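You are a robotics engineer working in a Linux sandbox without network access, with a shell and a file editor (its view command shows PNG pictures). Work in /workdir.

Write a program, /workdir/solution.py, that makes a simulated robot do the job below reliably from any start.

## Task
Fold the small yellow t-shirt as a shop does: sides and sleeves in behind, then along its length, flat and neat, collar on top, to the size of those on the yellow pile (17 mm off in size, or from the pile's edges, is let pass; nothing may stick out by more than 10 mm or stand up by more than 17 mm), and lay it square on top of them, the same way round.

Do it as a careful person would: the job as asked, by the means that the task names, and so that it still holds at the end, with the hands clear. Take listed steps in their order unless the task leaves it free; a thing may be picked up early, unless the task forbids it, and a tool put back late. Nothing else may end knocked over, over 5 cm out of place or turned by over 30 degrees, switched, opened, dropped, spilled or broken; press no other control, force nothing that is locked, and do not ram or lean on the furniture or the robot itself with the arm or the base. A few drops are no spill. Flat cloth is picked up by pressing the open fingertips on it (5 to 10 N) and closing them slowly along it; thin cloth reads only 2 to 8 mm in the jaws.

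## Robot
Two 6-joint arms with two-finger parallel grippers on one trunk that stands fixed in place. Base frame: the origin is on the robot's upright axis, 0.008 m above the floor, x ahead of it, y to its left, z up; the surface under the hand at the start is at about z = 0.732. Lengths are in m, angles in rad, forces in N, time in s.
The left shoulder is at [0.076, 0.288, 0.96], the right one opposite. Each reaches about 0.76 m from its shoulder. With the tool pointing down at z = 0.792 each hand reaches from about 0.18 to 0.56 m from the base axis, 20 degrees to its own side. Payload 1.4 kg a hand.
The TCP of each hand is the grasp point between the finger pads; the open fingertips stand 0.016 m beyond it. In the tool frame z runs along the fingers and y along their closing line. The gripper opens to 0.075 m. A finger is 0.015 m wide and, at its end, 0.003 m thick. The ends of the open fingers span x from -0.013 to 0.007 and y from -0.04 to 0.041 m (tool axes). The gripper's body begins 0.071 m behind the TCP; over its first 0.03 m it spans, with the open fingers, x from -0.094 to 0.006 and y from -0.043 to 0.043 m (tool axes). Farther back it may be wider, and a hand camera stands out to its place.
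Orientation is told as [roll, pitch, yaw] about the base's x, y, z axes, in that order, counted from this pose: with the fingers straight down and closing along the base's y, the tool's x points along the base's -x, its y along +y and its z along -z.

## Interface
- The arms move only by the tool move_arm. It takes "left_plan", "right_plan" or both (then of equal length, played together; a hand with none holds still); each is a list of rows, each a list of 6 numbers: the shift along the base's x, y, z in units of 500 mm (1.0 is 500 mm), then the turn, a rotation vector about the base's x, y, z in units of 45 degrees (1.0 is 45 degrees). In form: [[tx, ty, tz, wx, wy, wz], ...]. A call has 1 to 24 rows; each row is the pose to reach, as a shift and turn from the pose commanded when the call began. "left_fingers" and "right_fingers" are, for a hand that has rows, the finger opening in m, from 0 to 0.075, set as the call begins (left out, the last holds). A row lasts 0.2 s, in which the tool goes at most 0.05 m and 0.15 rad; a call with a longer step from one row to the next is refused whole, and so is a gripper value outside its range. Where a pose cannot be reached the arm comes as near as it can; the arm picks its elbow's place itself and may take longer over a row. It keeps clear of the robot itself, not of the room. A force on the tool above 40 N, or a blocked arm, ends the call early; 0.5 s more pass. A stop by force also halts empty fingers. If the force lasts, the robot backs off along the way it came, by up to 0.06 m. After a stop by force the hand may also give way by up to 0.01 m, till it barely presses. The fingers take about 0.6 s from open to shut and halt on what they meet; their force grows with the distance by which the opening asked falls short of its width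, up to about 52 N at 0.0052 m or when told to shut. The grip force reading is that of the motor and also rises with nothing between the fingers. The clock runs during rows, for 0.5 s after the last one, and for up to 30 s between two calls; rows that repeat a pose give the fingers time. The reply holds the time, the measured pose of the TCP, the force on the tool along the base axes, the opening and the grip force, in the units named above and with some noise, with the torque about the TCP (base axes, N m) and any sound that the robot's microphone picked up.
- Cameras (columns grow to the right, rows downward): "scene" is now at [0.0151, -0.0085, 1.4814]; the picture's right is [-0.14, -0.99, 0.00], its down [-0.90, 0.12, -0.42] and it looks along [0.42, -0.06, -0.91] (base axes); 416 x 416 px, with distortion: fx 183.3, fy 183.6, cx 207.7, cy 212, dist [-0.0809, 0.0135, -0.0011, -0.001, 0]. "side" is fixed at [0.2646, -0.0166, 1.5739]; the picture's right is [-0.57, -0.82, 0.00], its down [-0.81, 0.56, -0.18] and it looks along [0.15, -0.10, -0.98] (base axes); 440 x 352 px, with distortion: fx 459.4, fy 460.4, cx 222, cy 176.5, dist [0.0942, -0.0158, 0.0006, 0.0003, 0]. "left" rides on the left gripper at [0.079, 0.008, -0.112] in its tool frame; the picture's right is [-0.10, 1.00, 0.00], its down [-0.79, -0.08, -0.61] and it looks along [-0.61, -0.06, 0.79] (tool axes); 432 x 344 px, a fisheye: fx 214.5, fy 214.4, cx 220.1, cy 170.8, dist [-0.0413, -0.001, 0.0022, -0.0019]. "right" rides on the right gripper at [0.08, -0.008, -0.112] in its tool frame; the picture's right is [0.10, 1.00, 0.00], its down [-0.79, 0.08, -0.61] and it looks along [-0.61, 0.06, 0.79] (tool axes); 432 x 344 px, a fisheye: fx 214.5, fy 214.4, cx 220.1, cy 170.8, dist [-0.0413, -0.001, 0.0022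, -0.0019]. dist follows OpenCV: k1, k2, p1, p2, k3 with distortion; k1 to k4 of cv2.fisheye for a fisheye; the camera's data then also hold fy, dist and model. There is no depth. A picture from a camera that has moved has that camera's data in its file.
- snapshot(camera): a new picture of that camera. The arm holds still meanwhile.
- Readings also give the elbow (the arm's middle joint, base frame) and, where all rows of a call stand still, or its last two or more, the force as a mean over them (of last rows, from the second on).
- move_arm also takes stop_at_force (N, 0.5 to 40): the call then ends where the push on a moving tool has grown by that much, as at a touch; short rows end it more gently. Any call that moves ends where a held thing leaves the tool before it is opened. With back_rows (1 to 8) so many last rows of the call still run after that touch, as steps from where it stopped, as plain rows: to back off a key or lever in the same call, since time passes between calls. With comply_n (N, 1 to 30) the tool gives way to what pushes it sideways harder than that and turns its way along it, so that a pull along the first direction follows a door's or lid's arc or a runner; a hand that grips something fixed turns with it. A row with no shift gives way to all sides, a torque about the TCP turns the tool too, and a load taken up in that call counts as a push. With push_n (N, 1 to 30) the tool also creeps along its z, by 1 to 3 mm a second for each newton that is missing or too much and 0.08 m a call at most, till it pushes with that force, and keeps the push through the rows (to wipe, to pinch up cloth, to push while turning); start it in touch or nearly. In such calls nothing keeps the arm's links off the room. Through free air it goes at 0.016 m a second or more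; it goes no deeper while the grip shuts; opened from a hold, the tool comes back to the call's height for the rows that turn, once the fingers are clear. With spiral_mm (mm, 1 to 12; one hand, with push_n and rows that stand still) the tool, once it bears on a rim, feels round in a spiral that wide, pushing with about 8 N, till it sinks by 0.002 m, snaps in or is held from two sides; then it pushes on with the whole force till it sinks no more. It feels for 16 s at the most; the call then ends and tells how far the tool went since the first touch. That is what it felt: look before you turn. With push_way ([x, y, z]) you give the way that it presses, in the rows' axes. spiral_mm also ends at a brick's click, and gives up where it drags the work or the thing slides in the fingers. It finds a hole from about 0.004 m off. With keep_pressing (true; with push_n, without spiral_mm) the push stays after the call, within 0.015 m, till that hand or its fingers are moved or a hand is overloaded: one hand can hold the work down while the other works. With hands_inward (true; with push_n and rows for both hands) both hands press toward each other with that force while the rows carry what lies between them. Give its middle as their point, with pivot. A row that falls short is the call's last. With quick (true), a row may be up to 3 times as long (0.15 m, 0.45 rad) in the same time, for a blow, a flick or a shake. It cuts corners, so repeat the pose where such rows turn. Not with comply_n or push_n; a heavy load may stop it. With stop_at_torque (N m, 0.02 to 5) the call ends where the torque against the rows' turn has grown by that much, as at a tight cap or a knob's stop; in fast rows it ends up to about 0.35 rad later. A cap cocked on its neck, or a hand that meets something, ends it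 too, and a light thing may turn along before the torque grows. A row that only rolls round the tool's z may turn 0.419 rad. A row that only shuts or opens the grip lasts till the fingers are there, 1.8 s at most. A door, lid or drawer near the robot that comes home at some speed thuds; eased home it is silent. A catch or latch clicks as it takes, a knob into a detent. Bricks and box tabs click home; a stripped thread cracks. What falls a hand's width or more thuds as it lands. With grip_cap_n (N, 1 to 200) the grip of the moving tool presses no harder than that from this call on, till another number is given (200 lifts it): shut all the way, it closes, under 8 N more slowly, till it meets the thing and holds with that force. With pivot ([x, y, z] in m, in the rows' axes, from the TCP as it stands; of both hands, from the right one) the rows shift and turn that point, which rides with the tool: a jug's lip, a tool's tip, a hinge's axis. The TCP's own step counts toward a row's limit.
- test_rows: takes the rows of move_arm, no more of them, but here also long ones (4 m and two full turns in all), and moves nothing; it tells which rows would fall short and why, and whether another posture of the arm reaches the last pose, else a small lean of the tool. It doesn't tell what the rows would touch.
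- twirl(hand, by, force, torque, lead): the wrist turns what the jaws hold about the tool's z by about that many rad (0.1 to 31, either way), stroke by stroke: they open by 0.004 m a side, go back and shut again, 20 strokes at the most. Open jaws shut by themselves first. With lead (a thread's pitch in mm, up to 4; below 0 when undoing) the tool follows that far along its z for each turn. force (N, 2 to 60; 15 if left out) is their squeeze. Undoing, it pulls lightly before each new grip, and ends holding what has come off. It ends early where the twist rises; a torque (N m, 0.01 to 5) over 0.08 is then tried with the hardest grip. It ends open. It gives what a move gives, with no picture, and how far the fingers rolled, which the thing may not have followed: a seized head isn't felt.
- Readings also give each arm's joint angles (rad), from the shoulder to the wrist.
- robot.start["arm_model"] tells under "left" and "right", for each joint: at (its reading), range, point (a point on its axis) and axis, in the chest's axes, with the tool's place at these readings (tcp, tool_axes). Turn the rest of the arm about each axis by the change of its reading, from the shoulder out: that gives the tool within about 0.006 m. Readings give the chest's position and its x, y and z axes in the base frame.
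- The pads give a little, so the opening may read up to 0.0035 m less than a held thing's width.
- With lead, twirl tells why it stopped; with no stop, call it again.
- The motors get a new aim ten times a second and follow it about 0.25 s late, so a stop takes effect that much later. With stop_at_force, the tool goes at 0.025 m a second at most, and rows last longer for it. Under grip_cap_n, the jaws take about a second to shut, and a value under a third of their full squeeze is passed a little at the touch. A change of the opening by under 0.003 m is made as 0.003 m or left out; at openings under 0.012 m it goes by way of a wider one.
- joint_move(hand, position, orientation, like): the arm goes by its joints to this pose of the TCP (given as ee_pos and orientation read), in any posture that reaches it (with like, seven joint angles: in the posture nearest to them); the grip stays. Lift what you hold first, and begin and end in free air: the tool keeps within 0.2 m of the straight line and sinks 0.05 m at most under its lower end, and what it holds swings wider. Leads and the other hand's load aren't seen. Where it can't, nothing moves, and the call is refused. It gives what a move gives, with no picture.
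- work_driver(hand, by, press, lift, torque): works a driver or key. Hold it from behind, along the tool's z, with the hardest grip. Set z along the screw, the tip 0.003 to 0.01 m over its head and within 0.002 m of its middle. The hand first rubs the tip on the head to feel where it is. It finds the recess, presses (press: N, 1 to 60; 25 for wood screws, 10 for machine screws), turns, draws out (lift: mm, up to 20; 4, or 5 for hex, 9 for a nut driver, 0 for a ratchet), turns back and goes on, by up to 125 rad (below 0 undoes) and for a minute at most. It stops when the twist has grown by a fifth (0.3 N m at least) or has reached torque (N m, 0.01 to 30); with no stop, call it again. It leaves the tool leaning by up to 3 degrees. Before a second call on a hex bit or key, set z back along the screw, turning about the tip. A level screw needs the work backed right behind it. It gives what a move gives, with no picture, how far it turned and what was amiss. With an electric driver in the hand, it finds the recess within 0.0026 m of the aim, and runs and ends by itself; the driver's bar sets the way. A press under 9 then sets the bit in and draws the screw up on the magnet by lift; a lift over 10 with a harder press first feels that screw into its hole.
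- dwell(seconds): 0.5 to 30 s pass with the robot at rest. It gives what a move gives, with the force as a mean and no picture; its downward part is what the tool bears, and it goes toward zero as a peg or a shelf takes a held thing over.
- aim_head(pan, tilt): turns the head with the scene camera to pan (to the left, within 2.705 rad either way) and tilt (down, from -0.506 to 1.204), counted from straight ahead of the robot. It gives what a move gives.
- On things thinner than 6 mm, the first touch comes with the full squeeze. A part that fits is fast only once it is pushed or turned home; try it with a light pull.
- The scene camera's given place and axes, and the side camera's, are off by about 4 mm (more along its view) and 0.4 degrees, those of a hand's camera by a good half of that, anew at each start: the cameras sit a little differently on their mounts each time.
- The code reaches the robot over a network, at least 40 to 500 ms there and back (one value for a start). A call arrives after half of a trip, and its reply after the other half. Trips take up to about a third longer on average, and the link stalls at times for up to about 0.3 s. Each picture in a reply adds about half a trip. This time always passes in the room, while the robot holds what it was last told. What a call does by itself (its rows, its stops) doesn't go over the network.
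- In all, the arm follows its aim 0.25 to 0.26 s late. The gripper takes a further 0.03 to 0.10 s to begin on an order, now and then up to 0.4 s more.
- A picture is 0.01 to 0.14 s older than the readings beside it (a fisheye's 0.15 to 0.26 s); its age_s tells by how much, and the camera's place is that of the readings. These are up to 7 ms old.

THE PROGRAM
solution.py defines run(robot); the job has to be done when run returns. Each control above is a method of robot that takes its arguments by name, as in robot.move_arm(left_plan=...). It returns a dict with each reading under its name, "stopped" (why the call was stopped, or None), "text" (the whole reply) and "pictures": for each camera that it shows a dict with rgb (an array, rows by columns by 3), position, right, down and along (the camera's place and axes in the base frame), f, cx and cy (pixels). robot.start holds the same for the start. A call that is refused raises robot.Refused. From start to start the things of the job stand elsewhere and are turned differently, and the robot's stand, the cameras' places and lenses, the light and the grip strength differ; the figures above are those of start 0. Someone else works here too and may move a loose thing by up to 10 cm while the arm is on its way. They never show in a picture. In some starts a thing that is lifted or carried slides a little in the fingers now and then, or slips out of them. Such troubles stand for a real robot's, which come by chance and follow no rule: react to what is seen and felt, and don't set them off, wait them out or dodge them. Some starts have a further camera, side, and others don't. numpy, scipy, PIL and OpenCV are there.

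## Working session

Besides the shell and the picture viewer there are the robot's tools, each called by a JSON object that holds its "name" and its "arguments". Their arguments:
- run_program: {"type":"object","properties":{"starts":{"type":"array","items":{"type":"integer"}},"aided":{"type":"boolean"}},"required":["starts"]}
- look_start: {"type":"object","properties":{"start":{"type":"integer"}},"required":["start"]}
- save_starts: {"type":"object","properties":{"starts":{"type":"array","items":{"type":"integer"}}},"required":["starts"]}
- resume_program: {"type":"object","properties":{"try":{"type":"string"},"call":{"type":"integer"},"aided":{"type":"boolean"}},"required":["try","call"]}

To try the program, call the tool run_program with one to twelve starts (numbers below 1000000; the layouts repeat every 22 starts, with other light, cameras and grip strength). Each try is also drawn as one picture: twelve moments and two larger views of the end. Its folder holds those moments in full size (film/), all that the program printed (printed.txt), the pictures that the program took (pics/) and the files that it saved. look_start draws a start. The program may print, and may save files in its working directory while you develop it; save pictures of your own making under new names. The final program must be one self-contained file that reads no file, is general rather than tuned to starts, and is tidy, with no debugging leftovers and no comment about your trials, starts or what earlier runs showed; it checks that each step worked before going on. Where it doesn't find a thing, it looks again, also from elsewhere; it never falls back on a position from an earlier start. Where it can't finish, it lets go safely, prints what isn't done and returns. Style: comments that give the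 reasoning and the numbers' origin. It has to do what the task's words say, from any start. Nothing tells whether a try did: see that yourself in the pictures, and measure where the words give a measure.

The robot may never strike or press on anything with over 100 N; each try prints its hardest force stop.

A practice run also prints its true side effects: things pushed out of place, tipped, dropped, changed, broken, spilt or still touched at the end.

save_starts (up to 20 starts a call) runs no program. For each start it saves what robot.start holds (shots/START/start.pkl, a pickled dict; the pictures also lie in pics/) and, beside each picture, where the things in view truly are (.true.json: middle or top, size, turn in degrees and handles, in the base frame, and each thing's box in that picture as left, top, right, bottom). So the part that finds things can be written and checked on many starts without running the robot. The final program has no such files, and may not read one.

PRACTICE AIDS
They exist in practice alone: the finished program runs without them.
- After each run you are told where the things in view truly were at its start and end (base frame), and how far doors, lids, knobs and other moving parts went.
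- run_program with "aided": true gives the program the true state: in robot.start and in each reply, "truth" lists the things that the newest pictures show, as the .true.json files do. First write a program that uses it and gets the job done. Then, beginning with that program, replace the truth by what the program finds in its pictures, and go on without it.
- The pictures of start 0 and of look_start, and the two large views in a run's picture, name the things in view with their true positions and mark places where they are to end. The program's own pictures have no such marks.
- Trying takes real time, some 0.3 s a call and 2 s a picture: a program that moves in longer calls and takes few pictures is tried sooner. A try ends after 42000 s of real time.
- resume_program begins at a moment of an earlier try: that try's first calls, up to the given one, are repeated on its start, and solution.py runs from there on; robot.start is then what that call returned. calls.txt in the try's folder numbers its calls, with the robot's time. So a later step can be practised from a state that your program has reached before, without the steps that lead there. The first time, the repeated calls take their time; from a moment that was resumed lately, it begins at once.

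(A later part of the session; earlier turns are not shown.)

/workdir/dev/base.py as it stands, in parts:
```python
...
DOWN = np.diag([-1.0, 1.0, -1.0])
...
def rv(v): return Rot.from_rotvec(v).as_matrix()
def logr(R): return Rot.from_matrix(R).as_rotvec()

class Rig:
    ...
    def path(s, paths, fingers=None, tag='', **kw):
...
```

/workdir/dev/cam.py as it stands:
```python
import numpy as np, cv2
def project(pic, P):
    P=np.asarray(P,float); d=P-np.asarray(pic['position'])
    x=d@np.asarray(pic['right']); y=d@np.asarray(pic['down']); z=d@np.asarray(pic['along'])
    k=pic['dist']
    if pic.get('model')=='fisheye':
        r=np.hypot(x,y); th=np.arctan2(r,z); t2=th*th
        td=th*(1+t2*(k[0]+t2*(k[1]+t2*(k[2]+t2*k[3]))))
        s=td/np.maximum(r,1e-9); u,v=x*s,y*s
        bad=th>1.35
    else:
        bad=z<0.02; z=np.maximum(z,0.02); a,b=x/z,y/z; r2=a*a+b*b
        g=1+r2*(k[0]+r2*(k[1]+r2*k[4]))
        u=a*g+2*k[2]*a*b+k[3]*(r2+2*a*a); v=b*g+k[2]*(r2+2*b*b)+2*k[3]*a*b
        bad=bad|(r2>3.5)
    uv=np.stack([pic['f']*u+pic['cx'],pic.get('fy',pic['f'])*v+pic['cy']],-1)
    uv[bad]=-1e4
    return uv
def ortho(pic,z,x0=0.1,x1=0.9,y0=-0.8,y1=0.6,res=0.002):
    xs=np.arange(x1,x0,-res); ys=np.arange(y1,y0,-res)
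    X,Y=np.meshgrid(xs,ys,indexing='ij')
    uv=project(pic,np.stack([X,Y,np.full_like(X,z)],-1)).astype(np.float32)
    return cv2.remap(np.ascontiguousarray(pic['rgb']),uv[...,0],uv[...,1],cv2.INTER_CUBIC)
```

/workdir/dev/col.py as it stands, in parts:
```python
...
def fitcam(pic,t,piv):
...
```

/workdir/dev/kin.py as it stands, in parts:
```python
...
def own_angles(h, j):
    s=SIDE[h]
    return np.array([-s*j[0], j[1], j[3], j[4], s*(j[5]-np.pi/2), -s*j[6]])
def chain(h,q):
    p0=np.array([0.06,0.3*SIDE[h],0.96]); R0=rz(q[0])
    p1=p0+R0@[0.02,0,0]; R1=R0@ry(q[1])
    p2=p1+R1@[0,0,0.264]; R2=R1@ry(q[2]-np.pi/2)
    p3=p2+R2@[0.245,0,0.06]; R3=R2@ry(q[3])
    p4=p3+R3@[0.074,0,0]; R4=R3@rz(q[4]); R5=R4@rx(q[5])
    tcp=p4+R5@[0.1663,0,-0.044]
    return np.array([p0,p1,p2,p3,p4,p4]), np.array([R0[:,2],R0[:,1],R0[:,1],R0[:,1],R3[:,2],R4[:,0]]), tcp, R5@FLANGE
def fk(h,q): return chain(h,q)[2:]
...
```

{"name": "run_program", "arguments": {"starts": [4,19,13,41,8,63], "aided": true}}

```text
start 4: the program ran to its end; ended at 306 s after 121 calls; force stops 0; side effects: none; picture: runs/006_start4/film.png
truly, at the start (base frame, m): small yellow t-shirt middle [0.431, -0.02, 0.745], its own corners (two of the hem, then the upper outer ends) [[0.196, -0.182, 0.744], [0.203, 0.151, 0.744], [0.55, 0.229, 0.744], [0.54, -0.275, 0.745]], the middle of its top edge [0.634, -0.025, 0.744], 100% lying open; folded yellow t-shirt middle [0.369, -0.49, 0.773], turned -87.0 degrees; folded yellow t-shirt middle [0.381, -0.483, 0.752], turned -90.0 degrees
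truly, at the end (base frame, m): small yellow t-shirt middle [0.431, -0.02, 0.745], its own corners (two of the hem, then the upper outer ends) [[0.196, -0.182, 0.744], [0.203, 0.151, 0.744], [0.55, 0.229, 0.744], [0.54, -0.275, 0.745]], the middle of its top edge [0.634, -0.025, 0.744], 100% lying open; folded yellow t-shirt middle [0.369, -0.49, 0.773], turned -87.0 degrees; folded yellow t-shirt middle [0.381, -0.483, 0.752], turned -90.0 degrees
0.046   0.9134] err=[ 1.4  0.1 -0.3] rerr=[ 0.  -0.1  0.3] F=[1.9, 1.9, 0.9] gap=0.0751 gf=0.2 stop=None
cal        t=260.1 rt=151 r p=[ 0.3705 -0.2301  0.9247] err=[ 0.4 -0.1 -1. ] rerr=[-0.2  0.1  0.1] F=[2.3, 0.8, 0.2] gap=0.0751 gf=0.0 stop=None
cal        t=264.7 rt=154 r p=[ 0.2216 -0.0469  0.8693] err=[-1.   0.3 -0.8] rerr=[0.  0.  0.3] F=[-2.4, -3.0, -0.5] gap=0.0751 gf=0.0 stop=None
cal        t=269.9 rt=157 r p=[ 0.4688 -0.1212  0.9036] err=[ 1.4 -0.8  2. ] rerr=[-0.  -0.1 -0.2] F=[-2.1, 0.1, 0.4] gap=0.0751 gf=0.2 stop=None
cal        t=277.6 rt=162 r p=[ 0.2987 -0.3039  0.8838] err=[ 2.6 -0.6 -0.2] rerr=[ 0.1 -0.3 -0.2] F=[1.5, 1.1, 0.7] gap=0.0751 gf=0.1 stop=None
cal        t=286.6 rt=167 r p=[ 0.4647 -0.1952  0.944 ] err=[-0.1  0.2  0.4] rerr=[ 0.2 -0.3  0. ] F=[-3.5, -1.4, -2.0] gap=0.0751 gf=0.1 stop=None
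cal        t=295.8 rt=173 r p=[ 0.2653 -0.1242  0.9411] err=[ 1.3 -1.5  0.5] rerr=[-0.4 -0.   0.4] F=[1.7, -0.1, 0.7] gap=0.0751 gf=0.0 stop=None
park       t=305.4 rt=178 r p=[ 0.151  -0.6007  0.981 ] err=[ 1.  -0.7  1. ] rerr=[ 0.1 -0.3 -0.1] F=[-1.2, 5.2, -0.9] gap=0.0751 gf=0.0 stop=None
{'stopped': None, 'text': 'left hand would fall short: row 1 (row 1: the arm would meet the other arm; short by 0.033 m and 0.105 rad; another posture of the arm reaches the last pose)\nright hand would fall short: row 1 (row 1: the arm would meet the other arm; short by 0.048 m and 0.14 rad; another posture of the arm reaches the last pose)', 'left hand would fall short': 'row 1 (row 1: the arm would meet the other arm; short by 0.033 m and 0.105 rad; another posture of the arm reaches the last pose)', 'right hand would fall short': 'row 1 (row 1: the arm would meet the other arm; short by 0.048 m and 0.14 rad; another posture of the arm reaches the last pose)', 'truth': [{'name': 'small yellow t-shirt', 'centre': [0.431, -0.02, 0.745], 'corners': [[0.203, 0.151, 0.744], [0.196, -0.182, 0.744], [0.54, -0.275, 0.745], [0.55, 0.229, 0.744]], 'top_z': 0.751, 'own_corners': [[0.196, -0.182, 0.744], [0.203, 0.151, 0.744], [0.55, 0.229, 0.744], [0.54, -0.275, 0.745]], 'lies_open': 1.0, 'neck': [0.634, -0.025, 0.744]}, {'name': 'folded yellow t-shirt', 'centre': [0.369, -0.49, 0.773], 'size': [0.189, 0.229, 0.021], 'yaw': -87.0, 'tilt': 0, 'foot_top_z': [0.763, 0.784]}, {'name': 'folded yellow t-shirt', 'centre': [0.381, -0.483, 0.752], 'size': [0.189, 0.229, 0.021], 'yaw': -90.0, 'tilt': 0, 'foot_top_z': [0.74, 0.765]}], 'pictures': {}}
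1799016686.8998966

start 19: the program ran to its end; ended at 310 s after 120 calls; force stops 0; side effects: none; picture: runs/006_start19/film.png
truly, at the start (base frame, m): small yellow t-shirt middle [0.449, -0.004, 0.744], its own corners (two of the hem, then the upper outer ends) [[0.207, -0.155, 0.743], [0.229, 0.178, 0.744], [0.58, 0.24, 0.744], [0.546, -0.263, 0.744]], the middle of its top edge [0.651, -0.017, 0.743], 100% lying open
truly, at the end (base frame, m): small yellow t-shirt middle [0.449, -0.004, 0.744], its own corners (two of the hem, then the upper outer ends) [[0.207, -0.155, 0.743], [0.229, 0.178, 0.744], [0.58, 0.24, 0.744], [0.546, -0.263, 0.744]], the middle of its top edge [0.651, -0.017, 0.743], 100% lying open; folded yellow t-shirt middle [0.341, -0.481, 0.773], turned -123.0 degrees; folded yellow t-shirt middle [0.351, -0.478, 0.752], turned -126.0 degrees
 0.8686] err=[ 0.8 -1.1 -0.5] rerr=[-0.   0.2  0.3] F=[1.8, 1.5, 0.1] gap=0.075 gf=0.1 stop=None
cal        t=259.8 rt=150 r p=[ 0.4846 -0.1054  0.8988] err=[-0.8 -1.  -1.8] rerr=[-0.3 -0.  -0.2] F=[-3.3, -0.5, 0.4] gap=0.075 gf=0.0 stop=None
cal        t=267.6 rt=155 r p=[ 0.3145 -0.2873  0.8824] err=[ 0.4  0.  -0.6] rerr=[-0.2  0.1 -0.2] F=[1.9, 0.9, 0.7] gap=0.075 gf=0.1 stop=None
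cal        t=277.1 rt=160 r p=[ 0.4837 -0.1798  0.9426] err=[ 0.9 -0.4  0. ] rerr=[ 0.1 -0.3 -0. ] F=[-8.6, -2.9, -3.9] gap=0.075 gf=0.0 stop=None
cal        t=287.0 rt=165 r p=[ 0.2825 -0.1074  0.9391] err=[ 0.5 -0.7 -0.5] rerr=[-0.4  0.1  0.2] F=[2.3, -0.2, 0.3] gap=0.075 gf=0.0 stop=None
cal        t=291.5 rt=168 r p=[0.2315 0.0046 0.8817] err=[-1.1 -0.7 -0.4] rerr=[0.  0.2 0.5] F=[-1.2, -1.9, 0.4] gap=0.075 gf=0.0 stop=None
cal        t=300.1 rt=172 r p=[ 3.472e-01 -1.000e-04  9.321e-01] err=[ 0.   1.  -0.8] rerr=[ 0.  -0.1 -0.2] F=[-3.4, -3.1, -1.6] gap=0.075 gf=0.0 stop=None
park       t=309.0 rt=178 r p=[ 0.1517 -0.6005  0.98  ] err=[ 1.7 -0.5 -0. ] rerr=[ 0.  -0.2  0. ] F=[-1.2, 1.9, -0.8] gap=0.075 gf=0.0 stop=None
{'stopped': None, 'text': 'left hand would fall short: row 1 (row 1: the arm would meet the other arm; short by 0.032 m and 0.105 rad; another posture of the arm reaches the last pose)\nright hand would fall short: row 1 (row 1: the arm would meet the other arm; short by 0.037 m and 0.105 rad; another posture of the arm reaches the last pose)', 'left hand would fall short': 'row 1 (row 1: the arm would meet the other arm; short by 0.032 m and 0.105 rad; another posture of the arm reaches the last pose)', 'right hand would fall short': 'row 1 (row 1: the arm would meet the other arm; short by 0.037 m and 0.105 rad; another posture of the arm reaches the last pose)', 'truth': [{'name': 'small yellow t-shirt', 'centre': [0.449, -0.004, 0.744], 'corners': [[0.229, 0.178, 0.744], [0.207, -0.155, 0.743], [0.546, -0.263, 0.744], [0.58, 0.24, 0.744]], 'top_z': 0.751, 'own_corners': [[0.207, -0.155, 0.743], [0.229, 0.178, 0.744], [0.58, 0.24, 0.744], [0.546, -0.263, 0.744]], 'lies_open': 1.0, 'neck': [0.651, -0.017, 0.743]}, {'name': 'folded yellow t-shirt', 'centre':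 [0.341, -0.481, 0.773], 'size': [0.189, 0.229, 0.021], 'yaw': -123.0, 'tilt': 0, 'foot_top_z': [0.762, 0.783]}, {'name': 'folded yellow t-shirt', 'centre': [0.351, -0.478, 0.752], 'size': [0.189, 0.229, 0.021], 'yaw': -126.0, 'tilt': 0, 'foot_top_z': [0.739, 0.764]}], 'pictures': {}}
1799016686.678408

start 13: the program ran to its end; ended at 303 s after 121 calls; force stops 0; side effects: none; picture: runs/006_start13/film.png
truly, at the start (base frame, m): small yellow t-shirt middle [0.483, -0.062, 0.75], its own corners (two of the hem, then the upper outer ends) [[0.211, -0.15, 0.75], [0.313, 0.167, 0.75], [0.669, 0.144, 0.751], [0.515, -0.337, 0.751]], the middle of its top edge [0.676, -0.124, 0.75], 100% lying open; folded yellow t-shirt middle [0.396, -0.555, 0.779], turned -128.0 degrees; folded yellow t-shirt middle [0.405, -0.553, 0.758], turned -131.0 degrees
truly, at the end (base frame, m): small yellow t-shirt middle [0.483, -0.062, 0.75], its own corners (two of the hem, then the upper outer ends) [[0.211, -0.15, 0.75], [0.313, 0.167, 0.75], [0.669, 0.144, 0.751], [0.515, -0.337, 0.751]], the middle of its top edge [0.676, -0.124, 0.75], 100% lying open; folded yellow t-shirt middle [0.396, -0.555, 0.779], turned -128.0 degrees; folded yellow t-shirt middle [0.405, -0.553, 0.758], turned -131.0 degrees
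 -0.1097  0.9065] err=[-1.6  0.3  0.7] rerr=[ 0.3 -0.1 -0.2] F=[-3.4, -2.2, -1.3] gap=0.075 gf=0.0 stop=None
cal        t=265.0 rt=155 r p=[ 0.3376 -0.0888  0.9179] err=[ 0.3 -0.7 -0.8] rerr=[-0.1  0.2 -0.2] F=[-1.8, -1.3, -2.3] gap=0.075 gf=0.0 stop=None
cal        t=270.2 rt=158 r p=[ 0.4212 -0.2737  0.9302] err=[-0.9 -1.7 -0.5] rerr=[-0.3  0.2  0.3] F=[-0.4, -0.1, -0.9] gap=0.075 gf=0.1 stop=None
cal        t=275.4 rt=161 r p=[ 0.2735 -0.0896  0.8751] err=[-1.1 -0.4  0. ] rerr=[0.3 0.3 0.1] F=[2.4, 2.0, 0.1] gap=0.075 gf=0.1 stop=None
cal        t=281.3 rt=164 r p=[ 0.518  -0.1624  0.907 ] err=[-1.4  0.   0.4] rerr=[-0.1 -0.2 -0.3] F=[-4.1, 0.7, 0.0] gap=0.075 gf=0.1 stop=None
cal        t=288.5 rt=169 r p=[ 0.348  -0.3455  0.889 ] err=[-0.1 -0.2 -0. ] rerr=[ 0.   0.3 -0.2] F=[0.6, 0.7, 0.2] gap=0.075 gf=0.0 stop=None
cal        t=293.5 rt=172 r p=[ 0.3154 -0.1646  0.9449] err=[-0.6  0.1 -0.7] rerr=[-0.3 -0.2  0. ] F=[-0.5, -0.2, -1.8] gap=0.075 gf=0.1 stop=None
park       t=302.7 rt=177 r p=[ 0.1505 -0.6004  0.9806] err=[ 0.5 -0.4  0.6] rerr=[-0.2 -0.1 -0.1] F=[-0.8, 3.6, -2.2] gap=0.075 gf=0.1 stop=None
{'stopped': None, 'text': 'left hand would fall short: row 1 (row 1: the arm would meet the other arm; short by 0.032 m and 0.105 rad; another posture of the arm reaches the last pose)\nright hand would fall short: row 1 (row 1: the arm would meet the other arm; short by 0.037 m and 0.105 rad; another posture of the arm reaches the last pose)', 'left hand would fall short': 'row 1 (row 1: the arm would meet the other arm; short by 0.032 m and 0.105 rad; another posture of the arm reaches the last pose)', 'right hand would fall short': 'row 1 (row 1: the arm would meet the other arm; short by 0.037 m and 0.105 rad; another posture of the arm reaches the last pose)', 'truth':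 [{'name': 'small yellow t-shirt', 'centre': [0.483, -0.062, 0.75], 'corners': [[0.211, -0.15, 0.75], [0.515, -0.337, 0.751], [0.669, 0.144, 0.751], [0.313, 0.167, 0.75]], 'top_z': 0.756, 'own_corners': [[0.211, -0.15, 0.75], [0.313, 0.167, 0.75], [0.669, 0.144, 0.751], [0.515, -0.337, 0.751]], 'lies_open': 1.0, 'neck': [0.676, -0.124, 0.75]}, {'name': 'folded yellow t-shirt', 'centre': [0.396, -0.555, 0.779], 'size': [0.189, 0.229, 0.021], 'yaw': -128.0, 'tilt': 0, 'foot_top_z': [0.769, 0.79]}, {'name': 'folded yellow t-shirt', 'centre': [0.405, -0.553, 0.758], 'size': [0.189, 0.229, 0.021], 'yaw': -131.0, 'tilt': 0, 'foot_top_z': [0.746, 0.77]}], 'pictures': {}}
1799016684.3221362

start 41: the program ran to its end; ended at 287 s after 120 calls; force stops 0; side effects: none; picture: runs/006_start41/film.png
truly, at the start (base frame, m): small yellow t-shirt middle [0.449, -0.004, 0.751], its own corners (two of the hem, then the upper outer ends) [[0.207, -0.155, 0.75], [0.229, 0.178, 0.751], [0.58, 0.24, 0.751], [0.546, -0.263, 0.751]], the middle of its top edge [0.651, -0.017, 0.75], 100% lying open; folded yellow t-shirt middle [0.341, -0.481, 0.78], turned -123.0 degrees; folded yellow t-shirt middle [0.351, -0.478, 0.759], turned -126.0 degrees
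truly, at the end (base frame, m): small yellow t-shirt middle [0.449, -0.004, 0.751], its own corners (two of the hem, then the upper outer ends) [[0.207, -0.155, 0.75], [0.229, 0.178, 0.751], [0.58, 0.24, 0.751], [0.546, -0.263, 0.751]], the middle of its top edge [0.651, -0.017, 0.75], 100% lying open; folded yellow t-shirt middle [0.341, -0.481, 0.78], turned -123.0 degrees; folded yellow t-shirt middle [0.351, -0.478, 0.759], turned -126.0 degrees
2406 -0.0327  0.8756] err=[-0.  -1.5 -0.5] rerr=[0.1 0.  0.2] F=[1.4, 0.9, 0.0] gap=0.0749 gf=0.0 stop=None
cal        t=240.6 rt=144 r p=[ 0.485  -0.105   0.9063] err=[-0.4 -0.6 -1.3] rerr=[-0.1  0.1 -0.1] F=[-3.6, -1.4, -0.2] gap=0.0749 gf=0.0 stop=None
cal        t=248.1 rt=148 r p=[ 0.3146 -0.2877  0.8904] err=[ 0.5 -0.4  0.4] rerr=[-0.  -0.  -0.4] F=[2.2, 1.4, 0.1] gap=0.0749 gf=0.0 stop=None
cal        t=257.2 rt=154 r p=[ 0.4829 -0.179   0.9504] err=[0.1 0.4 0.8] rerr=[ 0.2 -0.  -0.1] F=[-4.2, -2.5, -1.4] gap=0.0749 gf=0.1 stop=None
cal        t=266.5 rt=159 r p=[ 0.2819 -0.1077  0.946 ] err=[-0.1 -1.  -0.6] rerr=[-0.2  0.1 -0.2] F=[2.6, 0.3, 0.5] gap=0.0749 gf=0.1 stop=None
cal        t=270.6 rt=161 r p=[0.2325 0.0036 0.8892] err=[-0.1 -1.7  0.1] rerr=[-0.1  0.3 -0.1] F=[-1.6, -2.1, 0.7] gap=0.0749 gf=0.1 stop=None
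cal        t=278.7 rt=166 r p=[ 0.3465 -0.001   0.9394] err=[-0.7  0.1 -0.5] rerr=[ 0.2 -0.2 -0.2] F=[0.6, 0.7, -0.2] gap=0.0749 gf=0.1 stop=None
park       t=287.0 rt=171 r p=[ 0.1517 -0.6004  0.98  ] err=[ 1.7 -0.4 -0. ] rerr=[ 0.2 -0.2  0. ] F=[0.7, -1.6, 0.1] gap=0.0749 gf=0.1 stop=None
{'stopped': None, 'text': 'left hand would fall short: row 1 (row 1: the arm would meet the other arm; short by 0.032 m and 0.105 rad; another posture of the arm reaches the last pose)\nright hand would fall short: row 1 (row 1: the arm would meet the other arm; short by 0.048 m and 0.14 rad; another posture of the arm reaches the last pose)', 'left hand would fall short': 'row 1 (row 1: the arm would meet the other arm; short by 0.032 m and 0.105 rad; another posture of the arm reaches the last pose)', 'right hand would fall short': 'row 1 (row 1: the arm would meet the other arm; short by 0.048 m and 0.14 rad; another posture of the arm reaches the last pose)', 'truth': [{'name': 'small yellow t-shirt', 'centre': [0.449, -0.004, 0.751], 'corners': [[0.229, 0.178, 0.751], [0.207, -0.155, 0.75], [0.546, -0.263, 0.751], [0.58, 0.24, 0.751]], 'top_z': 0.758, 'own_corners': [[0.207, -0.155, 0.75], [0.229, 0.178, 0.751], [0.58, 0.24, 0.751], [0.546, -0.263, 0.751]], 'lies_open': 1.0, 'neck': [0.651, -0.017, 0.75]}, {'name': 'folded yellow t-shirt', 'centre': [0.341, -0.481, 0.78], 'size': [0.189, 0.229, 0.021], 'yaw': -123.0, 'tilt': 0, 'foot_top_z': [0.769, 0.79]}, {'name': 'folded yellow t-shirt', 'centre': [0.351, -0.478, 0.759], 'size': [0.189, 0.229, 0.021], 'yaw': -126.0, 'tilt': 0, 'foot_top_z': [0.746, 0.771]}], 'pictures': {}}
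1799016680.0813403

start 8: the program ran to its end; ended at 303 s after 119 calls; force stops 0; side effects: none; picture: runs/006_start8/film.png
truly, at the start (base frame, m): small yellow t-shirt middle [0.475, 0.029, 0.746], its own corners (two of the hem, then the upper outer ends) [[0.229, -0.115, 0.745], [0.26, 0.217, 0.746], [0.612, 0.27, 0.747], [0.566, -0.232, 0.746]], the middle of its top edge [0.677, 0.011, 0.745], 100% lying open; folded yellow t-shirt middle [0.346, -0.423, 0.775], turned -86.0 degrees; folded yellow t-shirt middle [0.358, -0.412, 0.753], turned -88.0 degrees
truly, at the end (base frame, m): small yellow t-shirt middle [0.475, 0.029, 0.746], its own corners (two of the hem, then the upper outer ends) [[0.229, -0.115, 0.745], [0.26, 0.217, 0.746], [0.612, 0.27, 0.747], [0.566, -0.232, 0.746]], the middle of its top edge [0.677, 0.011, 0.745], 100% lying open; folded yellow t-shirt middle [0.346, -0.423, 0.775], turned -86.0 degrees; folded yellow t-shirt middle [0.358, -0.412, 0.753], turned -88.0 degrees
t=149 r p=[0.3309 0.0043 0.9141] err=[ 1.6  1.4 -0.6] rerr=[-0.1  0.1  0.2] F=[2.6, 3.3, 0.1] gap=0.075 gf=0.0 stop=None
cal        t=264.8 rt=153 r p=[ 0.4131 -0.1824  0.9244] err=[-1.  -1.4 -2.3] rerr=[-0.1  0.1  0.2] F=[2.5, -1.0, -0.8] gap=0.075 gf=0.1 stop=None
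cal        t=269.1 rt=155 r p=[0.2665 0.0009 0.8703] err=[-0.1 -0.9 -0.8] rerr=[-0.   0.3  0.3] F=[3.3, 3.4, -0.9] gap=0.075 gf=0.0 stop=None
cal        t=274.5 rt=158 r p=[ 0.5126 -0.0722  0.9038] err=[ 1.2 -0.8  1.2] rerr=[-0.1  0.1 -0.2] F=[3.7, 2.1, 0.9] gap=0.075 gf=0.1 stop=None
cal        t=282.3 rt=163 r p=[ 0.3387 -0.2541  0.8855] err=[-1.4  0.2  0.5] rerr=[ 0.   0.3 -0.2] F=[3.3, 0.2, 0.5] gap=0.075 gf=0.1 stop=None
cal        t=287.7 rt=166 r p=[ 0.3087 -0.0731  0.942 ] err=[0.7 0.6 0.4] rerr=[-0.1 -0.1  0. ] F=[-1.3, -1.4, -0.3] gap=0.075 gf=0.1 stop=None
cal        t=292.1 rt=169 r p=[0.2587 0.0388 0.8859] err=[0.1 0.5 1.8] rerr=[-0.1  0.2  0.2] F=[-1.3, -1.7, 1.3] gap=0.075 gf=0.1 stop=None
park       t=302.1 rt=174 r p=[ 0.1501 -0.6019  0.9785] err=[ 0.1 -1.9 -1.5] rerr=[-0.3  0.1 -0.1] F=[1.1, -1.8, 1.1] gap=0.075 gf=0.1 stop=None
{'stopped': None, 'text': 'left hand would fall short: row 1 (row 1: the arm would meet the other arm; short by 0.032 m and 0.105 rad; another posture of the arm reaches the last pose)\nright hand would fall short: row 1 (row 1: the arm would meet the other arm; short by 0.048 m and 0.14 rad; another posture of the arm reaches the last pose)', 'left hand would fall short': 'row 1 (row 1: the arm would meet the other arm; short by 0.032 m and 0.105 rad; another posture of the arm reaches the last pose)', 'right hand would fall short': 'row 1 (row 1: the arm would meet the other arm; short by 0.048 m and 0.14 rad; another posture of the arm reaches the last pose)', 'truth': [{'name': 'small yellow t-shirt', 'centre': [0.475, 0.029, 0.746], 'corners': [[0.26, 0.217, 0.746], [0.229, -0.115, 0.745], [0.566, -0.232, 0.746], [0.612, 0.27, 0.747]], 'top_z': 0.752, 'own_corners': [[0.229, -0.115, 0.745], [0.26, 0.217, 0.746], [0.612, 0.27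, 0.747], [0.566, -0.232, 0.746]], 'lies_open': 1.0, 'neck': [0.677, 0.011, 0.745]}, {'name': 'folded yellow t-shirt', 'centre': [0.346, -0.423, 0.775], 'size': [0.189, 0.229, 0.021], 'yaw': -86.0, 'tilt': 0, 'foot_top_z': [0.764, 0.785]}, {'name': 'folded yellow t-shirt', 'centre': [0.358, -0.412, 0.753], 'size': [0.189, 0.229, 0.021], 'yaw': -88.0, 'tilt': 0, 'foot_top_z': [0.741, 0.766]}], 'pictures': {}}
1799016682.9810863

start 63: the program ran to its end; ended at 270 s after 120 calls; force stops 0; side effects: none; picture: runs/006_start63/film.png
truly, at the start (base frame, m): small yellow t-shirt middle [0.449, -0.004, 0.745], its own corners (two of the hem, then the upper outer ends) [[0.207, -0.155, 0.744], [0.229, 0.178, 0.745], [0.58, 0.24, 0.745], [0.546, -0.263, 0.745]], the middle of its top edge [0.651, -0.017, 0.744], 100% lying open; folded yellow t-shirt middle [0.341, -0.481, 0.774], turned -123.0 degrees; folded yellow t-shirt middle [0.351, -0.478, 0.752], turned -126.0 degrees
truly, at the end (base frame, m): small yellow t-shirt middle [0.449, -0.004, 0.745], its own corners (two of the hem, then the upper outer ends) [[0.207, -0.155, 0.744], [0.229, 0.178, 0.745], [0.58, 0.24, 0.745], [0.546, -0.263, 0.745]], the middle of its top edge [0.651, -0.017, 0.744], 100% lying open; folded yellow t-shirt middle [0.341, -0.481, 0.774], turned -123.0 degrees; folded yellow t-shirt middle [0.351, -0.478, 0.752], turned -126.0 degrees
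 0.8706] err=[ 0.2 -0.3  0.5] rerr=[ 0.3 -0.   0. ] F=[-2.4, -3.7, -0.9] gap=0.075 gf=0.1 stop=None
cal        t=226.0 rt=136 r p=[ 0.4852 -0.1049  0.9018] err=[-0.2 -0.5  0.2] rerr=[-0.   0.1 -0.3] F=[-6.3, -0.4, -1.1] gap=0.075 gf=0.1 stop=None
cal        t=232.8 rt=140 r p=[ 0.3144 -0.2874  0.8841] err=[ 0.3 -0.1  0.1] rerr=[-0.1  0.  -0.2] F=[2.4, -0.1, 0.1] gap=0.075 gf=0.1 stop=None
cal        t=241.3 rt=145 r p=[ 0.4823 -0.1787  0.9444] err=[-0.5  0.7  0.8] rerr=[0.1 0.  0. ] F=[-3.4, -1.7, -1.7] gap=0.075 gf=0.0 stop=None
cal        t=250.2 rt=149 r p=[ 0.2815 -0.1083  0.9398] err=[-0.5 -1.6 -0.8] rerr=[-0.3 -0.1  0.1] F=[3.2, 0.2, -0.1] gap=0.075 gf=0.1 stop=None
cal        t=254.1 rt=152 r p=[0.232  0.0054 0.8835] err=[-0.6  0.1  0.4] rerr=[0.2 0.2 0.4] F=[-1.0, -2.4, 0.4] gap=0.075 gf=0.1 stop=None
cal        t=261.7 rt=156 r p=[ 3.467e-01 -8.000e-04  9.340e-01] err=[-0.5  0.3  0.1] rerr=[ 0.2 -0.2 -0.2] F=[-3.2, -2.8, -1.7] gap=0.075 gf=0.0 stop=None
park       t=269.6 rt=161 r p=[ 0.1504 -0.5985  0.9796] err=[ 0.4  1.5 -0.4] rerr=[ 0.1 -0.3  0.1] F=[0.0, -2.7, 0.5] gap=0.075 gf=0.1 stop=None
{'stopped': None, 'text': 'left hand would fall short: row 1 (row 1: the arm would meet the other arm; short by 0.032 m and 0.105 rad; another posture of the arm reaches the last pose)\nright hand would fall short: row 1 (row 1: the arm would meet the other arm; short by 0.037 m and 0.105 rad; another posture of the arm reaches the last pose)', 'left hand would fall short': 'row 1 (row 1: the arm would meet the other arm; short by 0.032 m and 0.105 rad; another posture of the arm reaches the last pose)', 'right hand would fall short': 'row 1 (row 1: the arm would meet the other arm; short by 0.037 m and 0.105 rad; another posture of the arm reaches the last pose)', 'truth':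 [{'name': 'small yellow t-shirt', 'centre': [0.449, -0.004, 0.745], 'corners': [[0.229, 0.178, 0.745], [0.207, -0.155, 0.744], [0.546, -0.263, 0.745], [0.58, 0.24, 0.745]], 'top_z': 0.751, 'own_corners': [[0.207, -0.155, 0.744], [0.229, 0.178, 0.745], [0.58, 0.24, 0.745], [0.546, -0.263, 0.745]], 'lies_open': 1.0, 'neck': [0.651, -0.017, 0.744]}, {'name': 'folded yellow t-shirt', 'centre': [0.341, -0.481, 0.774], 'size': [0.189, 0.229, 0.021], 'yaw': -123.0, 'tilt': 0, 'foot_top_z': [0.763, 0.784]}, {'name': 'folded yellow t-shirt', 'centre': [0.351, -0.478, 0.752], 'size': [0.189, 0.229, 0.021], 'yaw': -126.0, 'tilt': 0, 'foot_top_z': [0.74, 0.765]}], 'pictures': {}}
1799016668.051359
```

```bash
cd /workdir; head -1 runs/006_start4/printed.txt; cat > dev/calan.py <<'EOF'
import sys; sys.path.insert(0,'/workdir/dev')
from col import *
exec(open('/workdir/dev/base.py').read()); exec(open('/workdir/dev/kin.py').read())
np.set_printoptions(suppress=True,linewidth=200)
out={}
for s in (4,19,13,41,8,63):
    truth,scene,data=pickle.load(open(f'runs/006_start{s}/cal.pkl','rb')); t=truth[0]
    for pic in scene:
        x,n,r,_,_=fitcam(pic,t,np.array(t['centre'])); print(s,'scene',(x[:3]*1e3).round(1),np.degrees(x[3:]).round(1),n,round(r,2))
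    for h,r,pic,qc in data:
        p=np.array(r[h+'_ee_pos']); R=Rot.from_euler('xyz',r[h+'_orientation']).as_matrix()@DOWN
        try: x,n,res,_,_=fitcam(pic,t,p)
        except Exception as e: continue
        out.setdefault((s,h),[]).append(dict(p=p,R=R,x=x,n=n,res=res,q=own_angles(h,r[h+'_joint angles']),pic={k:v for k,v in pic.items() if k!='rgb'}))
pickle.dump(out,open('/tmp/cal.pkl','wb'))
for k in ((4,'left'),):
    for d in out[k]: print(k,(d['x'][:3]*1e3).round(1),np.degrees(d['x'][3:]).round(1),d['n'],round(d['res'],2),d['q'].round(2),(d['R'].T@(d['pic']['position']-d['p'])).round(4))
EOF
python3 dev/calan.py
```

```text
/workdir/runs/006_start4 1799016508.7475305
4 scene [-7.6  1.7  3.2] [ 0.2 -0.5  0.3] 164 0.12
4 scene [-6.5  3.6  4.2] [ 0.2 -0.4  0.3] 164 0.11
4 scene [-7.6  0.3  1.3] [ 0.2 -0.4  0.4] 180 0.12
4 scene [-7.9  1.3  3.4] [ 0.4 -0.5  0.3] 163 0.12
4 scene [-6.9  2.6  2. ] [ 0.2 -0.3  0.3] 186 0.1
19 scene [ 2.2 -1.3  4.7] [-0.2 -0.7 -0. ] 205 0.1
19 scene [-0.1 -3.9  3.1] [-0.4 -0.4 -0.1] 205 0.1
19 scene [ 3.7 -0.6  3.1] [-0.2 -0.7 -0.1] 205 0.09
19 scene [ 1.9 -1.8  4.5] [-0.2 -0.6 -0. ] 205 0.1
19 scene [ 1.8 -3.5  3.5] [-0.4 -0.4 -0.1] 205 0.11
13 scene [-7.1 -6.5 -3.4] [-0.3 -0.1 -0.4] 204 0.12
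13 scene [-8.  -4.7 -3.3] [-0.1 -0.  -0.3] 203 0.1
13 scene [-3.9 -7.4 -3.6] [-0.2 -0.2 -0.4] 204 0.1
13 scene [-6.8 -7.7 -2.2] [-0.3 -0.1 -0.4] 203 0.11
13 scene [-6.  -5.7 -3.5] [-0.2  0.  -0.4] 204 0.11
41 scene [-9.4  7.1 -3.4] [0.1 0.2 0.1] 205 0.11
41 scene [-4.6 10.7 -1.1] [0.4 0.1 0.1] 205 0.13
41 scene [-9.3  5.5 -4.5] [-0.1  0.3  0.1] 205 0.11
41 scene [-9.2  7.7 -2.9] [0.1 0.3 0. ] 205 0.11
41 scene [-6.6  9.2 -2.3] [0.2 0.4 0.2] 205 0.11
8 scene [-9.   3.1  1.5] [-0.1 -0.1 -0.2] 203 0.11
8 scene [-5.1  6.6  1.7] [-0.1 -0.  -0.1] 204 0.09
8 scene [-9.6  2.2 -0.1] [-0.2 -0.1 -0.2] 202 0.12
8 scene [-8.9  3.6  2.4] [-0.1 -0.1 -0.2] 204 0.1
8 scene [-6.5  5.6 -0.1] [-0.1  0.  -0.1] 203 0.1
63 scene [ 0.6 -6.6  2.7] [-0.1 -0.3 -0.4] 205 0.1
63 scene [-2.3 -6.4  3.9] [ 0.  -0.1 -0.4] 205 0.11
63 scene [ 1.4 -4.2  2.4] [-0.  -0.1 -0.4] 205 0.12
63 scene [ 0.3 -6.8  3. ] [-0.1 -0.3 -0.4] 204 0.11
63 scene [-0.4 -5.3  3.6] [-0.  -0.1 -0.4] 205 0.1
(4, 'left') [ -2.7   2.1 -12.6] [1.4 5.9 0.9] 135 0.29 [-0.08 -0.01  2.35  0.24 -0.17  0.28] [ 0.0795  0.0092 -0.1129]
(4, 'left') [-1.1  9.4 -2.2] [3.  5.4 0.4] 149 0.31 [-0.3   0.07  2.12  0.78 -0.31  0.44] [ 0.0795  0.009  -0.1129]
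(4, 'left') [ 9.4 19.8 -7.1] [6.5 2.  0.2] 169 0.13 [-0.93  0.45  1.44  1.15 -0.02 -1.42] [ 0.0794  0.0094 -0.113 ]
(4, 'left') [  8.4  16.4 -15.5] [6.2 3.1 0.3] 116 0.22 [-0.85  0.67  1.22  0.81  0.06 -1.28] [ 0.0794  0.0092 -0.1128]
(4, 'left') [-0.7  3.5 -5.9] [2.  5.9 0.6] 178 0.22 [-0.08 -0.43  2.44  0.83 -0.41 -0.54] [ 0.0799  0.009  -0.113 ]
(4, 'left') [  9.4  17.3 -16. ] [ 6.9 -0.4  1. ] 117 0.16 [-1.26  0.53  1.33  0.82  0.35 -0.03] [ 0.079   0.0086 -0.1125]
(4, 'left') [  0.2  12.2 -10.1] [4.  4.7 0.7] 175 0.2 [-0.53 -0.29  2.29  0.63 -0.37  0.23] [ 0.0793  0.0092 -0.1131]
(4, 'left') [ 6.8 20.9 -6.8] [5.6 2.4 0.6] 155 0.25 [-0.98 -0.24  2.39  0.61  0.17  0.09] [ 0.0796  0.0091 -0.113 ]
(4, 'left') [-0.5  8.2 -3.3] [ 2.4  5.5 -0. ] 148 0.14 [-0.29  0.38  1.53  1.07 -0.03  0.39] [ 0.0794  0.0088 -0.1129]
(4, 'left') [-2.  16.9 -7.4] [4.  4.8 0.6] 112 0.27 [-0.55  0.65  1.41  0.83 -0.23  1.17] [ 0.0795  0.0094 -0.113 ]
(4, 'left') [  1.4  11.4 -14.2] [3.  4.9 0.3] 110 0.21 [-0.49  0.07  2.2   0.45  0.08  0.99] [ 0.0794  0.0092 -0.113 ]
(4, 'left') [  9.3  15.2 -14.2] [6.  3.2 1. ] 128 0.2 [-0.78  0.06  2.3   0.32 -0.18 -1.33] [ 0.0795  0.0096 -0.1131]
(4, 'left') [-0.9  8.8 -8.5] [ 3.   4.7 -0.2] 98 0.25 [-0.26  0.47  1.53  1.04 -0.1  -1.26] [ 0.0795  0.0093 -0.1126]
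(4, 'left') [ 9.4 19.7 -2.2] [5.4 2.4 0.1] 114 0.17 [-0.96  0.47  1.82  0.7   0.42  0.43] [ 0.0795  0.0093 -0.1128]
(4, 'left') [-8.1  7.4 -8.3] [5.  4.7 2.5] 112 0.34 [-0.49  0.61  1.5   0.53 -0.43  0.71] [ 0.0798  0.0094 -0.1126]
(4, 'left') [-2.5 10.2 -4. ] [3.1 4.8 0.3] 112 0.17 [-0.4   0.18  2.13  0.63 -0.11  0.12] [ 0.0794  0.0093 -0.1128]
(4, 'left') [12.5 21.9 -3.8] [6.5 0.5 0.2] 165 0.18 [-1.2   0.55  1.35  1.08  0.24 -0.4 ] [ 0.0793  0.0092 -0.1128]
(4, 'left') [11.6 20.8 -3.5] [ 7.   3.4 -0. ] 100 0.25 [-0.96 -0.08  2.38  0.43 -0.16  1.13] [ 0.0793  0.0093 -0.1128]
(4, 'left') [ 14.2  19.7 -12.9] [7.4 1.4 0.4] 96 0.13 [-1.2   0.57  1.33  0.9   0.13  1.36] [ 0.0796  0.0089 -0.1129]
(4, 'left') [-1.  12.6 -7.9] [3.2 5.3 0.2] 127 0.21 [-0.43  0.22  2.02  0.77 -0.39  1.42] [ 0.0793  0.009  -0.1131]
(4, 'left') [ 12.8  19.1 -11.6] [6.9 3.2 0.6] 99 0.19 [-1.   -0.08  2.31  0.39 -0.12  1.47] [ 0.0794  0.0091 -0.1126]
(4, 'left') [ 14.4  21.1 -11.1] [7.  2.1 0.5] 98 0.18 [-1.16 -0.04  2.32  0.35 -0.    1.24] [ 0.0793  0.0094 -0.1128]
```

```bash
cd /workdir && cat > dev/calan2.py <<'EOF'
import sys; sys.path.insert(0,'/workdir/dev')
from col import *
exec(open('/workdir/dev/base.py').read()); exec(open('/workdir/dev/kin.py').read())
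np.set_printoptions(suppress=True,linewidth=220)
out=pickle.load(open('/tmp/cal.pkl','rb'))
def grav(h,q):
    P,A,tcp,R=chain(h,q)
    ms=[(1,1.2,(P[1]+P[2])/2),(2,1.0,(P[2]+P[3])/2),(3,0.45,P[4]),(4,0.35,P[4]+0.03*R[:,2]),(5,0.6,P[4]+0.09*R[:,2]+0.015*R[:,0])]
    return np.array([sum(np.cross(c-P[j],[0,0,-9.81*m])@A[j] for k,m,c in ms if k>=j) for j in range(6)])
def feats(h,D,mode):
    F=[]
    for i,d in enumerate(D):
        t=grav(h,d['q']); dq=np.sign(d['q']-D[i-1]['q']) if i else np.zeros(6)
        f=[np.eye(6)]
        if 'c' in mode: f.append(np.diag(t)[:,1:5]*[.1,.1,.5,.5])
        if 's' in mode: f.append(np.diag(np.tanh(t/0.05))[:,3:6]*.3)
        if 'b' in mode: f.append(np.diag(dq)*.3)
        if 'g' in mode: f.append(np.diag(d['q']-[0,.3,1.7,.8,0,0])*.3)
        F.append(np.hstack(f))
    return F
for mode in ('','c','cs','cb','cg'):
  tot=[]
  for (s,h),D in out.items():
    F=feats(h,D,mode); use=[i for i,d in enumerate(D) if d['res']<0.32 and d['n']>105]
    def res(x,prior=True):
        r=[]
        for i in use:
            d=D[i]; P,A,tcp,R=chain(h,d['q']); e=F[i]@x[6:]
            p1,R1=fk(h,d['q']+e)
            r+= [(p1-tcp+R@x[:3]-d['x'][:3])/0.001,(logr(R1@rv(x[3:6])@R.T)-d['x'][3:])/0.004]
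        if prior: r+=[x[:3]/0.002,x[3:6]/0.004,x[6:]/0.03]
        return np.concatenate(r)
    x=least_squares(res,np.zeros(6+F[0].shape[1]),loss='soft_l1',f_scale=2).x
    r=res(x,False).reshape(-1,6); rms=np.sqrt((r**2).mean(0)); tot.append(rms)
    if mode in('c',): print(s,h[0],len(use),rms.round(1),(x[:3]*1e3).round(1),np.degrees(x[3:6]).round(1),np.degrees(x[6:12]).round(1),np.degrees(x[12:]).round(1))
  print(mode,np.mean(tot,0).round(2))
EOF
python3 dev/calan2.py
```

```text
 [2.65 3.56 2.82 2.1  1.83 1.36]
4 l 16 [2.6 4.5 2.6 2.2 1.5 1. ] [-2.1 -0.4  6.7] [-0.  -0.6  0. ] [ 1.6  4.5 -6.2  7.5  1.2  1.5] [-1.8  3.8  0.1 -1.1]
4 r 18 [3.1 4.3 2.  2.7 2.5 1.2] [  4.    1.7 -18.2] [ 0.1 -0.4 -0. ] [ 1.  -2.2  4.8 -6.1  0.1  1.1] [ 1.  -0.7 -2.1  0.6]
19 l 20 [2.  3.1 3.  2.2 1.4 1.2] [ 4.4 -0.6  2.5] [ 0.2 -0.1 -0. ] [ 1.1  1.9 -1.7  2.3  0.2 -1.7] [-0.3 -0.   2.3 -2.3]
19 r 19 [1.4 2.5 1.4 1.8 2.  1. ] [ 0.8 -0.6 -7. ] [-0.  -0.5  0. ] [-0.3 -1.3  2.3 -2.4  1.9  1.3] [ 0.9 -0.6 -1.1  0.3]
13 l 20 [3.6 6.6 3.8 2.8 3.4 2.7] [ 4.4 -3.  -9.1] [-0.2 -0.   0. ] [-1.5 -4.8  4.7 -6.5 -0.8  0.6] [ 2.8 -1.5  0.6  4.4]
13 r 20 [2.1 4.8 2.5 2.2 0.9 1.1] [-0.9 -1.6  9.4] [-0.1 -0.2  0. ] [-0.8  2.  -4.3  6.8 -1.3 -0.8] [-0.4  0.9  1.4 -3.9]
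41 l 21 [2.1 2.9 2.8 2.2 1.5 1.2] [ 5.2 -0.  -2.4] [ 0.1 -0.3 -0. ] [ 1.1  1.7 -2.1  2.5  0.2 -1.9] [-0.1  0.4  2.3 -2. ]
41 r 20 [1.3 2.5 1.4 1.6 1.9 1. ] [ 0.8  0.8 -8.6] [ 0.2 -0.5  0. ] [-0.3 -1.5  2.6 -2.4  1.9  1.3] [ 1.1 -1.3 -0.9  0.1]
8 l 20 [2.8 4.1 2.3 2.1 1.5 1.6] [1.  1.2 2.4] [ 0.  -0.4 -0. ] [ 1.1  2.2 -2.6  3.5  0.9 -3.4] [-0.7  1.   1.2 -2.9]
8 r 20 [1.9 2.2 1.1 1.7 1.1 1.6] [-0.9  1.4  1.8] [-0.  -0.4 -0. ] [-0.8  0.6 -1.2  2.4  1.1 -1.5] [ 0.2 -0.2  0.2 -0.6]
63 l 20 [1.9 3.1 3.  2.2 1.5 1.4] [ 1.8 -0.5 -0.1] [ 0.  -0.6 -0. ] [ 1.1  1.9 -1.8  2.4  0.2 -1.9] [-0.4  0.1  2.3 -1.9]
63 r 20 [1.4 2.4 1.5 1.5 1.8 1. ] [-1.  -0.4 -5. ] [-0.  -0.1  0. ] [-0.4 -1.4  2.7 -2.3  2.   1.4] [ 1.  -1.5 -0.8  0.1]
c [2.2  3.58 2.28 2.1  1.76 1.32]
cs [2.18 3.55 2.28 2.15 1.72 1.23]
cb [2.19 3.23 2.27 2.06 1.8  1.36]
cg [2.15 3.01 2.24 2.03 1.81 1.55]
```

```bash
cd /workdir && cat > dev/calan3.py <<'EOF'
exec(open('/workdir/dev/calan2.py').read().split("for mode in")[0])
for mode in ('T','TR','TRc','TRcb','TRcs','TRcg','TRcL'):
  tot=[]
  for (s,h),D in out.items():
    F=feats(h,D,mode); use=[i for i,d in enumerate(D) if d['res']<0.32 and d['n']>105]
    ch={i:chain(h,D[i]['q']) for i in use}
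    def res(x,prior=True):
        r=[]
        for i in use:
            d=D[i]; P,A,tcp,R=ch[i]; e=F[i]@x[15:]
            p1,R1=fk(h,d['q']+e)
            if 'L' in mode: p1=p1+x[12]*(P[2]-P[1])+x[13]*(P[3]-P[2])+x[14]*(P[4]-P[3])
            if 'R' in mode: B=rv(x[9:12]); p1=P[0]+B@(p1-P[0]); R1=B@R1
            if 'T' in mode: p1=p1+x[6:9]
            r+= [(p1-tcp+R@x[:3]-d['x'][:3])/0.001,(logr(R1@rv(x[3:6])@R.T)-d['x'][3:])/0.004]
        if prior: r+=[x[:3]/0.002,x[3:6]/0.004,x[6:9]/0.03,x[9:]/0.05]
        return np.concatenate(r)
    x=least_squares(res,np.zeros(15+F[0].shape[1]),loss='soft_l1',f_scale=2).x
    r=res(x,False).reshape(-1,6); rms=np.sqrt((r**2).mean(0)); tot.append(rms)
    if mode in('TRc',): print(s,h[0],rms.round(1),'cam',(x[:3]*1e3).round(1),np.degrees(x[3:6]).round(1),'base',(x[6:9]*1e3).round(0),np.degrees(x[9:12]).round(1),'q',np.degrees(x[15:21]).round(1),np.degrees(x[21:]).round(1))
    if mode in('TRcb',): print(np.degrees(x[25:]*.3).round(2))
  print(mode,np.mean(tot,0).round(2))
EOF
python3 dev/calan3.py
```

```text
T [1.56 1.72 1.78 2.11 1.38 1.33]
TR [1.49 1.7  1.53 1.41 1.22 1.3 ]
4 l [1.4 1.3 1.4 0.9 1.  1. ] cam [ 0.1 -1.8  0.8] [-0.2 -0.4  0. ] base [20.  1. -3.] [-0.5 -1.1 -0.1] q [-0.1  1.9 -1.2  6.1  1.  -0.3] [-0.   1.2  0.2  3.3]
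4 r [1.1 2.1 1.  1.  1.1 1.1] cam [ 3.4  0.4 -4.7] [-0.1 -0.4 -0. ] base [-19.  -2.   1.] [ 0.3 -1.4 -0.2] q [-0.2  1.4 -0.2 -3.8  0.9 -0.1] [ 0.3  0.  -0.   1.1]
19 l [1.5 1.8 2.1 1.2 1.4 1.2] cam [4.4 0.2 2.9] [ 0.1 -0.  -0. ] base [7. 2. 2.] [-0.3 -1.8  0.1] q [ 0.1  2.3  0.2  1.8 -0.5 -2.7] [ 0.1 -0.9  1.3  2.9]
19 r [0.8 1.9 1.1 1.1 1.5 0.9] cam [-0.2 -1.2 -0.1] [-0.1 -0.3  0. ] base [-10.  -2.   2.] [ 0.2 -0.8 -0.5] q [-0.5  0.5 -0.2 -1.5  2.4  0.7] [0.5 0.2 0.2 1.3]
13 l [3.7 1.1 1.9 1.5 1.5 2.7] cam [ 0.  -1.9 -0.6] [ 0.  -0.1  0. ] base [-27.   1.   6.] [-0.1 -0.8  0.3] q [ 0.3  1.3 -1.1 -5.3 -1.7  2.5] [0.1 0.9 0.5 3.1]
13 r [0.9 1.2 1.1 1.2 1.1 1.1] cam [ 2.1 -0.4 -1. ] [ 0.1 -0.1  0. ] base [19.  0.  2.] [ 0.8 -0.9  0.2] q [ 0.2  0.9  0.3  4.1 -1.6  0.2] [ 0.3  1.4 -0.   1.7]
41 l [1.6 1.7 1.9 0.9 1.5 1.2] cam [ 5.4  1.  -1.1] [ 0.  -0.2 -0. ] base [6. 3. 4.] [-0.4 -2.   0.2] q [ 0.2  2.7 -0.1  1.6 -0.5 -2.9] [ 0.1 -0.5  1.5  3.9]
41 r [0.8 1.9 1.2 1.1 1.3 0.8] cam [ 0.1  0.3 -1.8] [ 0.1 -0.3 -0. ] base [-9. -2.  3.] [ 0.2 -0.9 -0.5] q [-0.5  0.6  0.2 -1.8  2.3  0.8] [0.5 0.  0.1 1.4]
8 l [2.  1.7 1.8 1.3 1.4 1.5] cam [1.4 1.5 2.5] [-0.2 -0.2 -0. ] base [12.  5.  5.] [-0.7 -1.5 -0.1] q [-0.1  1.7  0.8  1.8  0.7 -4.7] [0.2 0.1 0.9 3.8]
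8 r [1.8 2.  1.1 1.5 1.3 1.6] cam [-0.2  1.6  0.9] [ 0.  -0.3 -0. ] base [ 3. -1.  1.] [ 0.3 -0.6 -0.2] q [-0.2  0.9 -0.7  1.8  1.1 -1.2] [0.4 0.3 0.2 1.7]
63 l [1.3 1.8 2.  1.1 1.5 1.4] cam [1.6 0.3 1. ] [-0.  -0.4 -0. ] base [6. 4. 2.] [-0.3 -2.   0.1] q [ 0.1  2.5 -0.1  1.9 -0.5 -3. ] [ 0.1 -0.7  1.3  3.5]
63 r [0.7 1.9 1.1 1.1 1.3 0.8] cam [-1.9 -0.8  1.2] [-0.1  0.   0. ] base [-9. -3.  3.] [ 0.1 -0.7 -0.5] q [-0.5  0.4  0.5 -1.8  2.4  0.9] [ 0.4 -0.7  0.1  0.6]
TRc [1.46 1.7  1.48 1.16 1.32 1.28]
[-0.07 -0.04  0.04 -0.   -0.07  0.03]
[-0.15  0.04  0.02  0.16 -0.08 -0.04]
[-0.13  0.06  0.11  0.03 -0.06 -0.05]
[-0.09 -0.03 -0.03  0.04  0.01 -0.05]
[-0.11  0.03  0.06  0.01 -0.02 -0.05]
[-0.03  0.03 -0.01  0.01 -0.03 -0.01]
[-0.12  0.07  0.14  0.06 -0.08 -0.04]
[-0.08 -0.03 -0.03  0.07 -0.01 -0.04]
[-0.15  0.08  0.16  0.09 -0.04 -0.06]
[-0.11 -0.02 -0.02  0.04 -0.1  -0.07]
[-0.16  0.04  0.11  0.03 -0.06 -0.07]
[-0.09 -0.05 -0.06  0.04 -0.02 -0.08]
TRcb [1.47 1.52 1.45 1.19 1.29 1.22]
TRcs [1.46 1.68 1.47 1.17 1.29 1.17]
TRcg [1.48 1.63 1.44 1.16 1.3  1.2 ]
TRcL [1.43 1.61 1.46 1.15 1.3  1.28]
```

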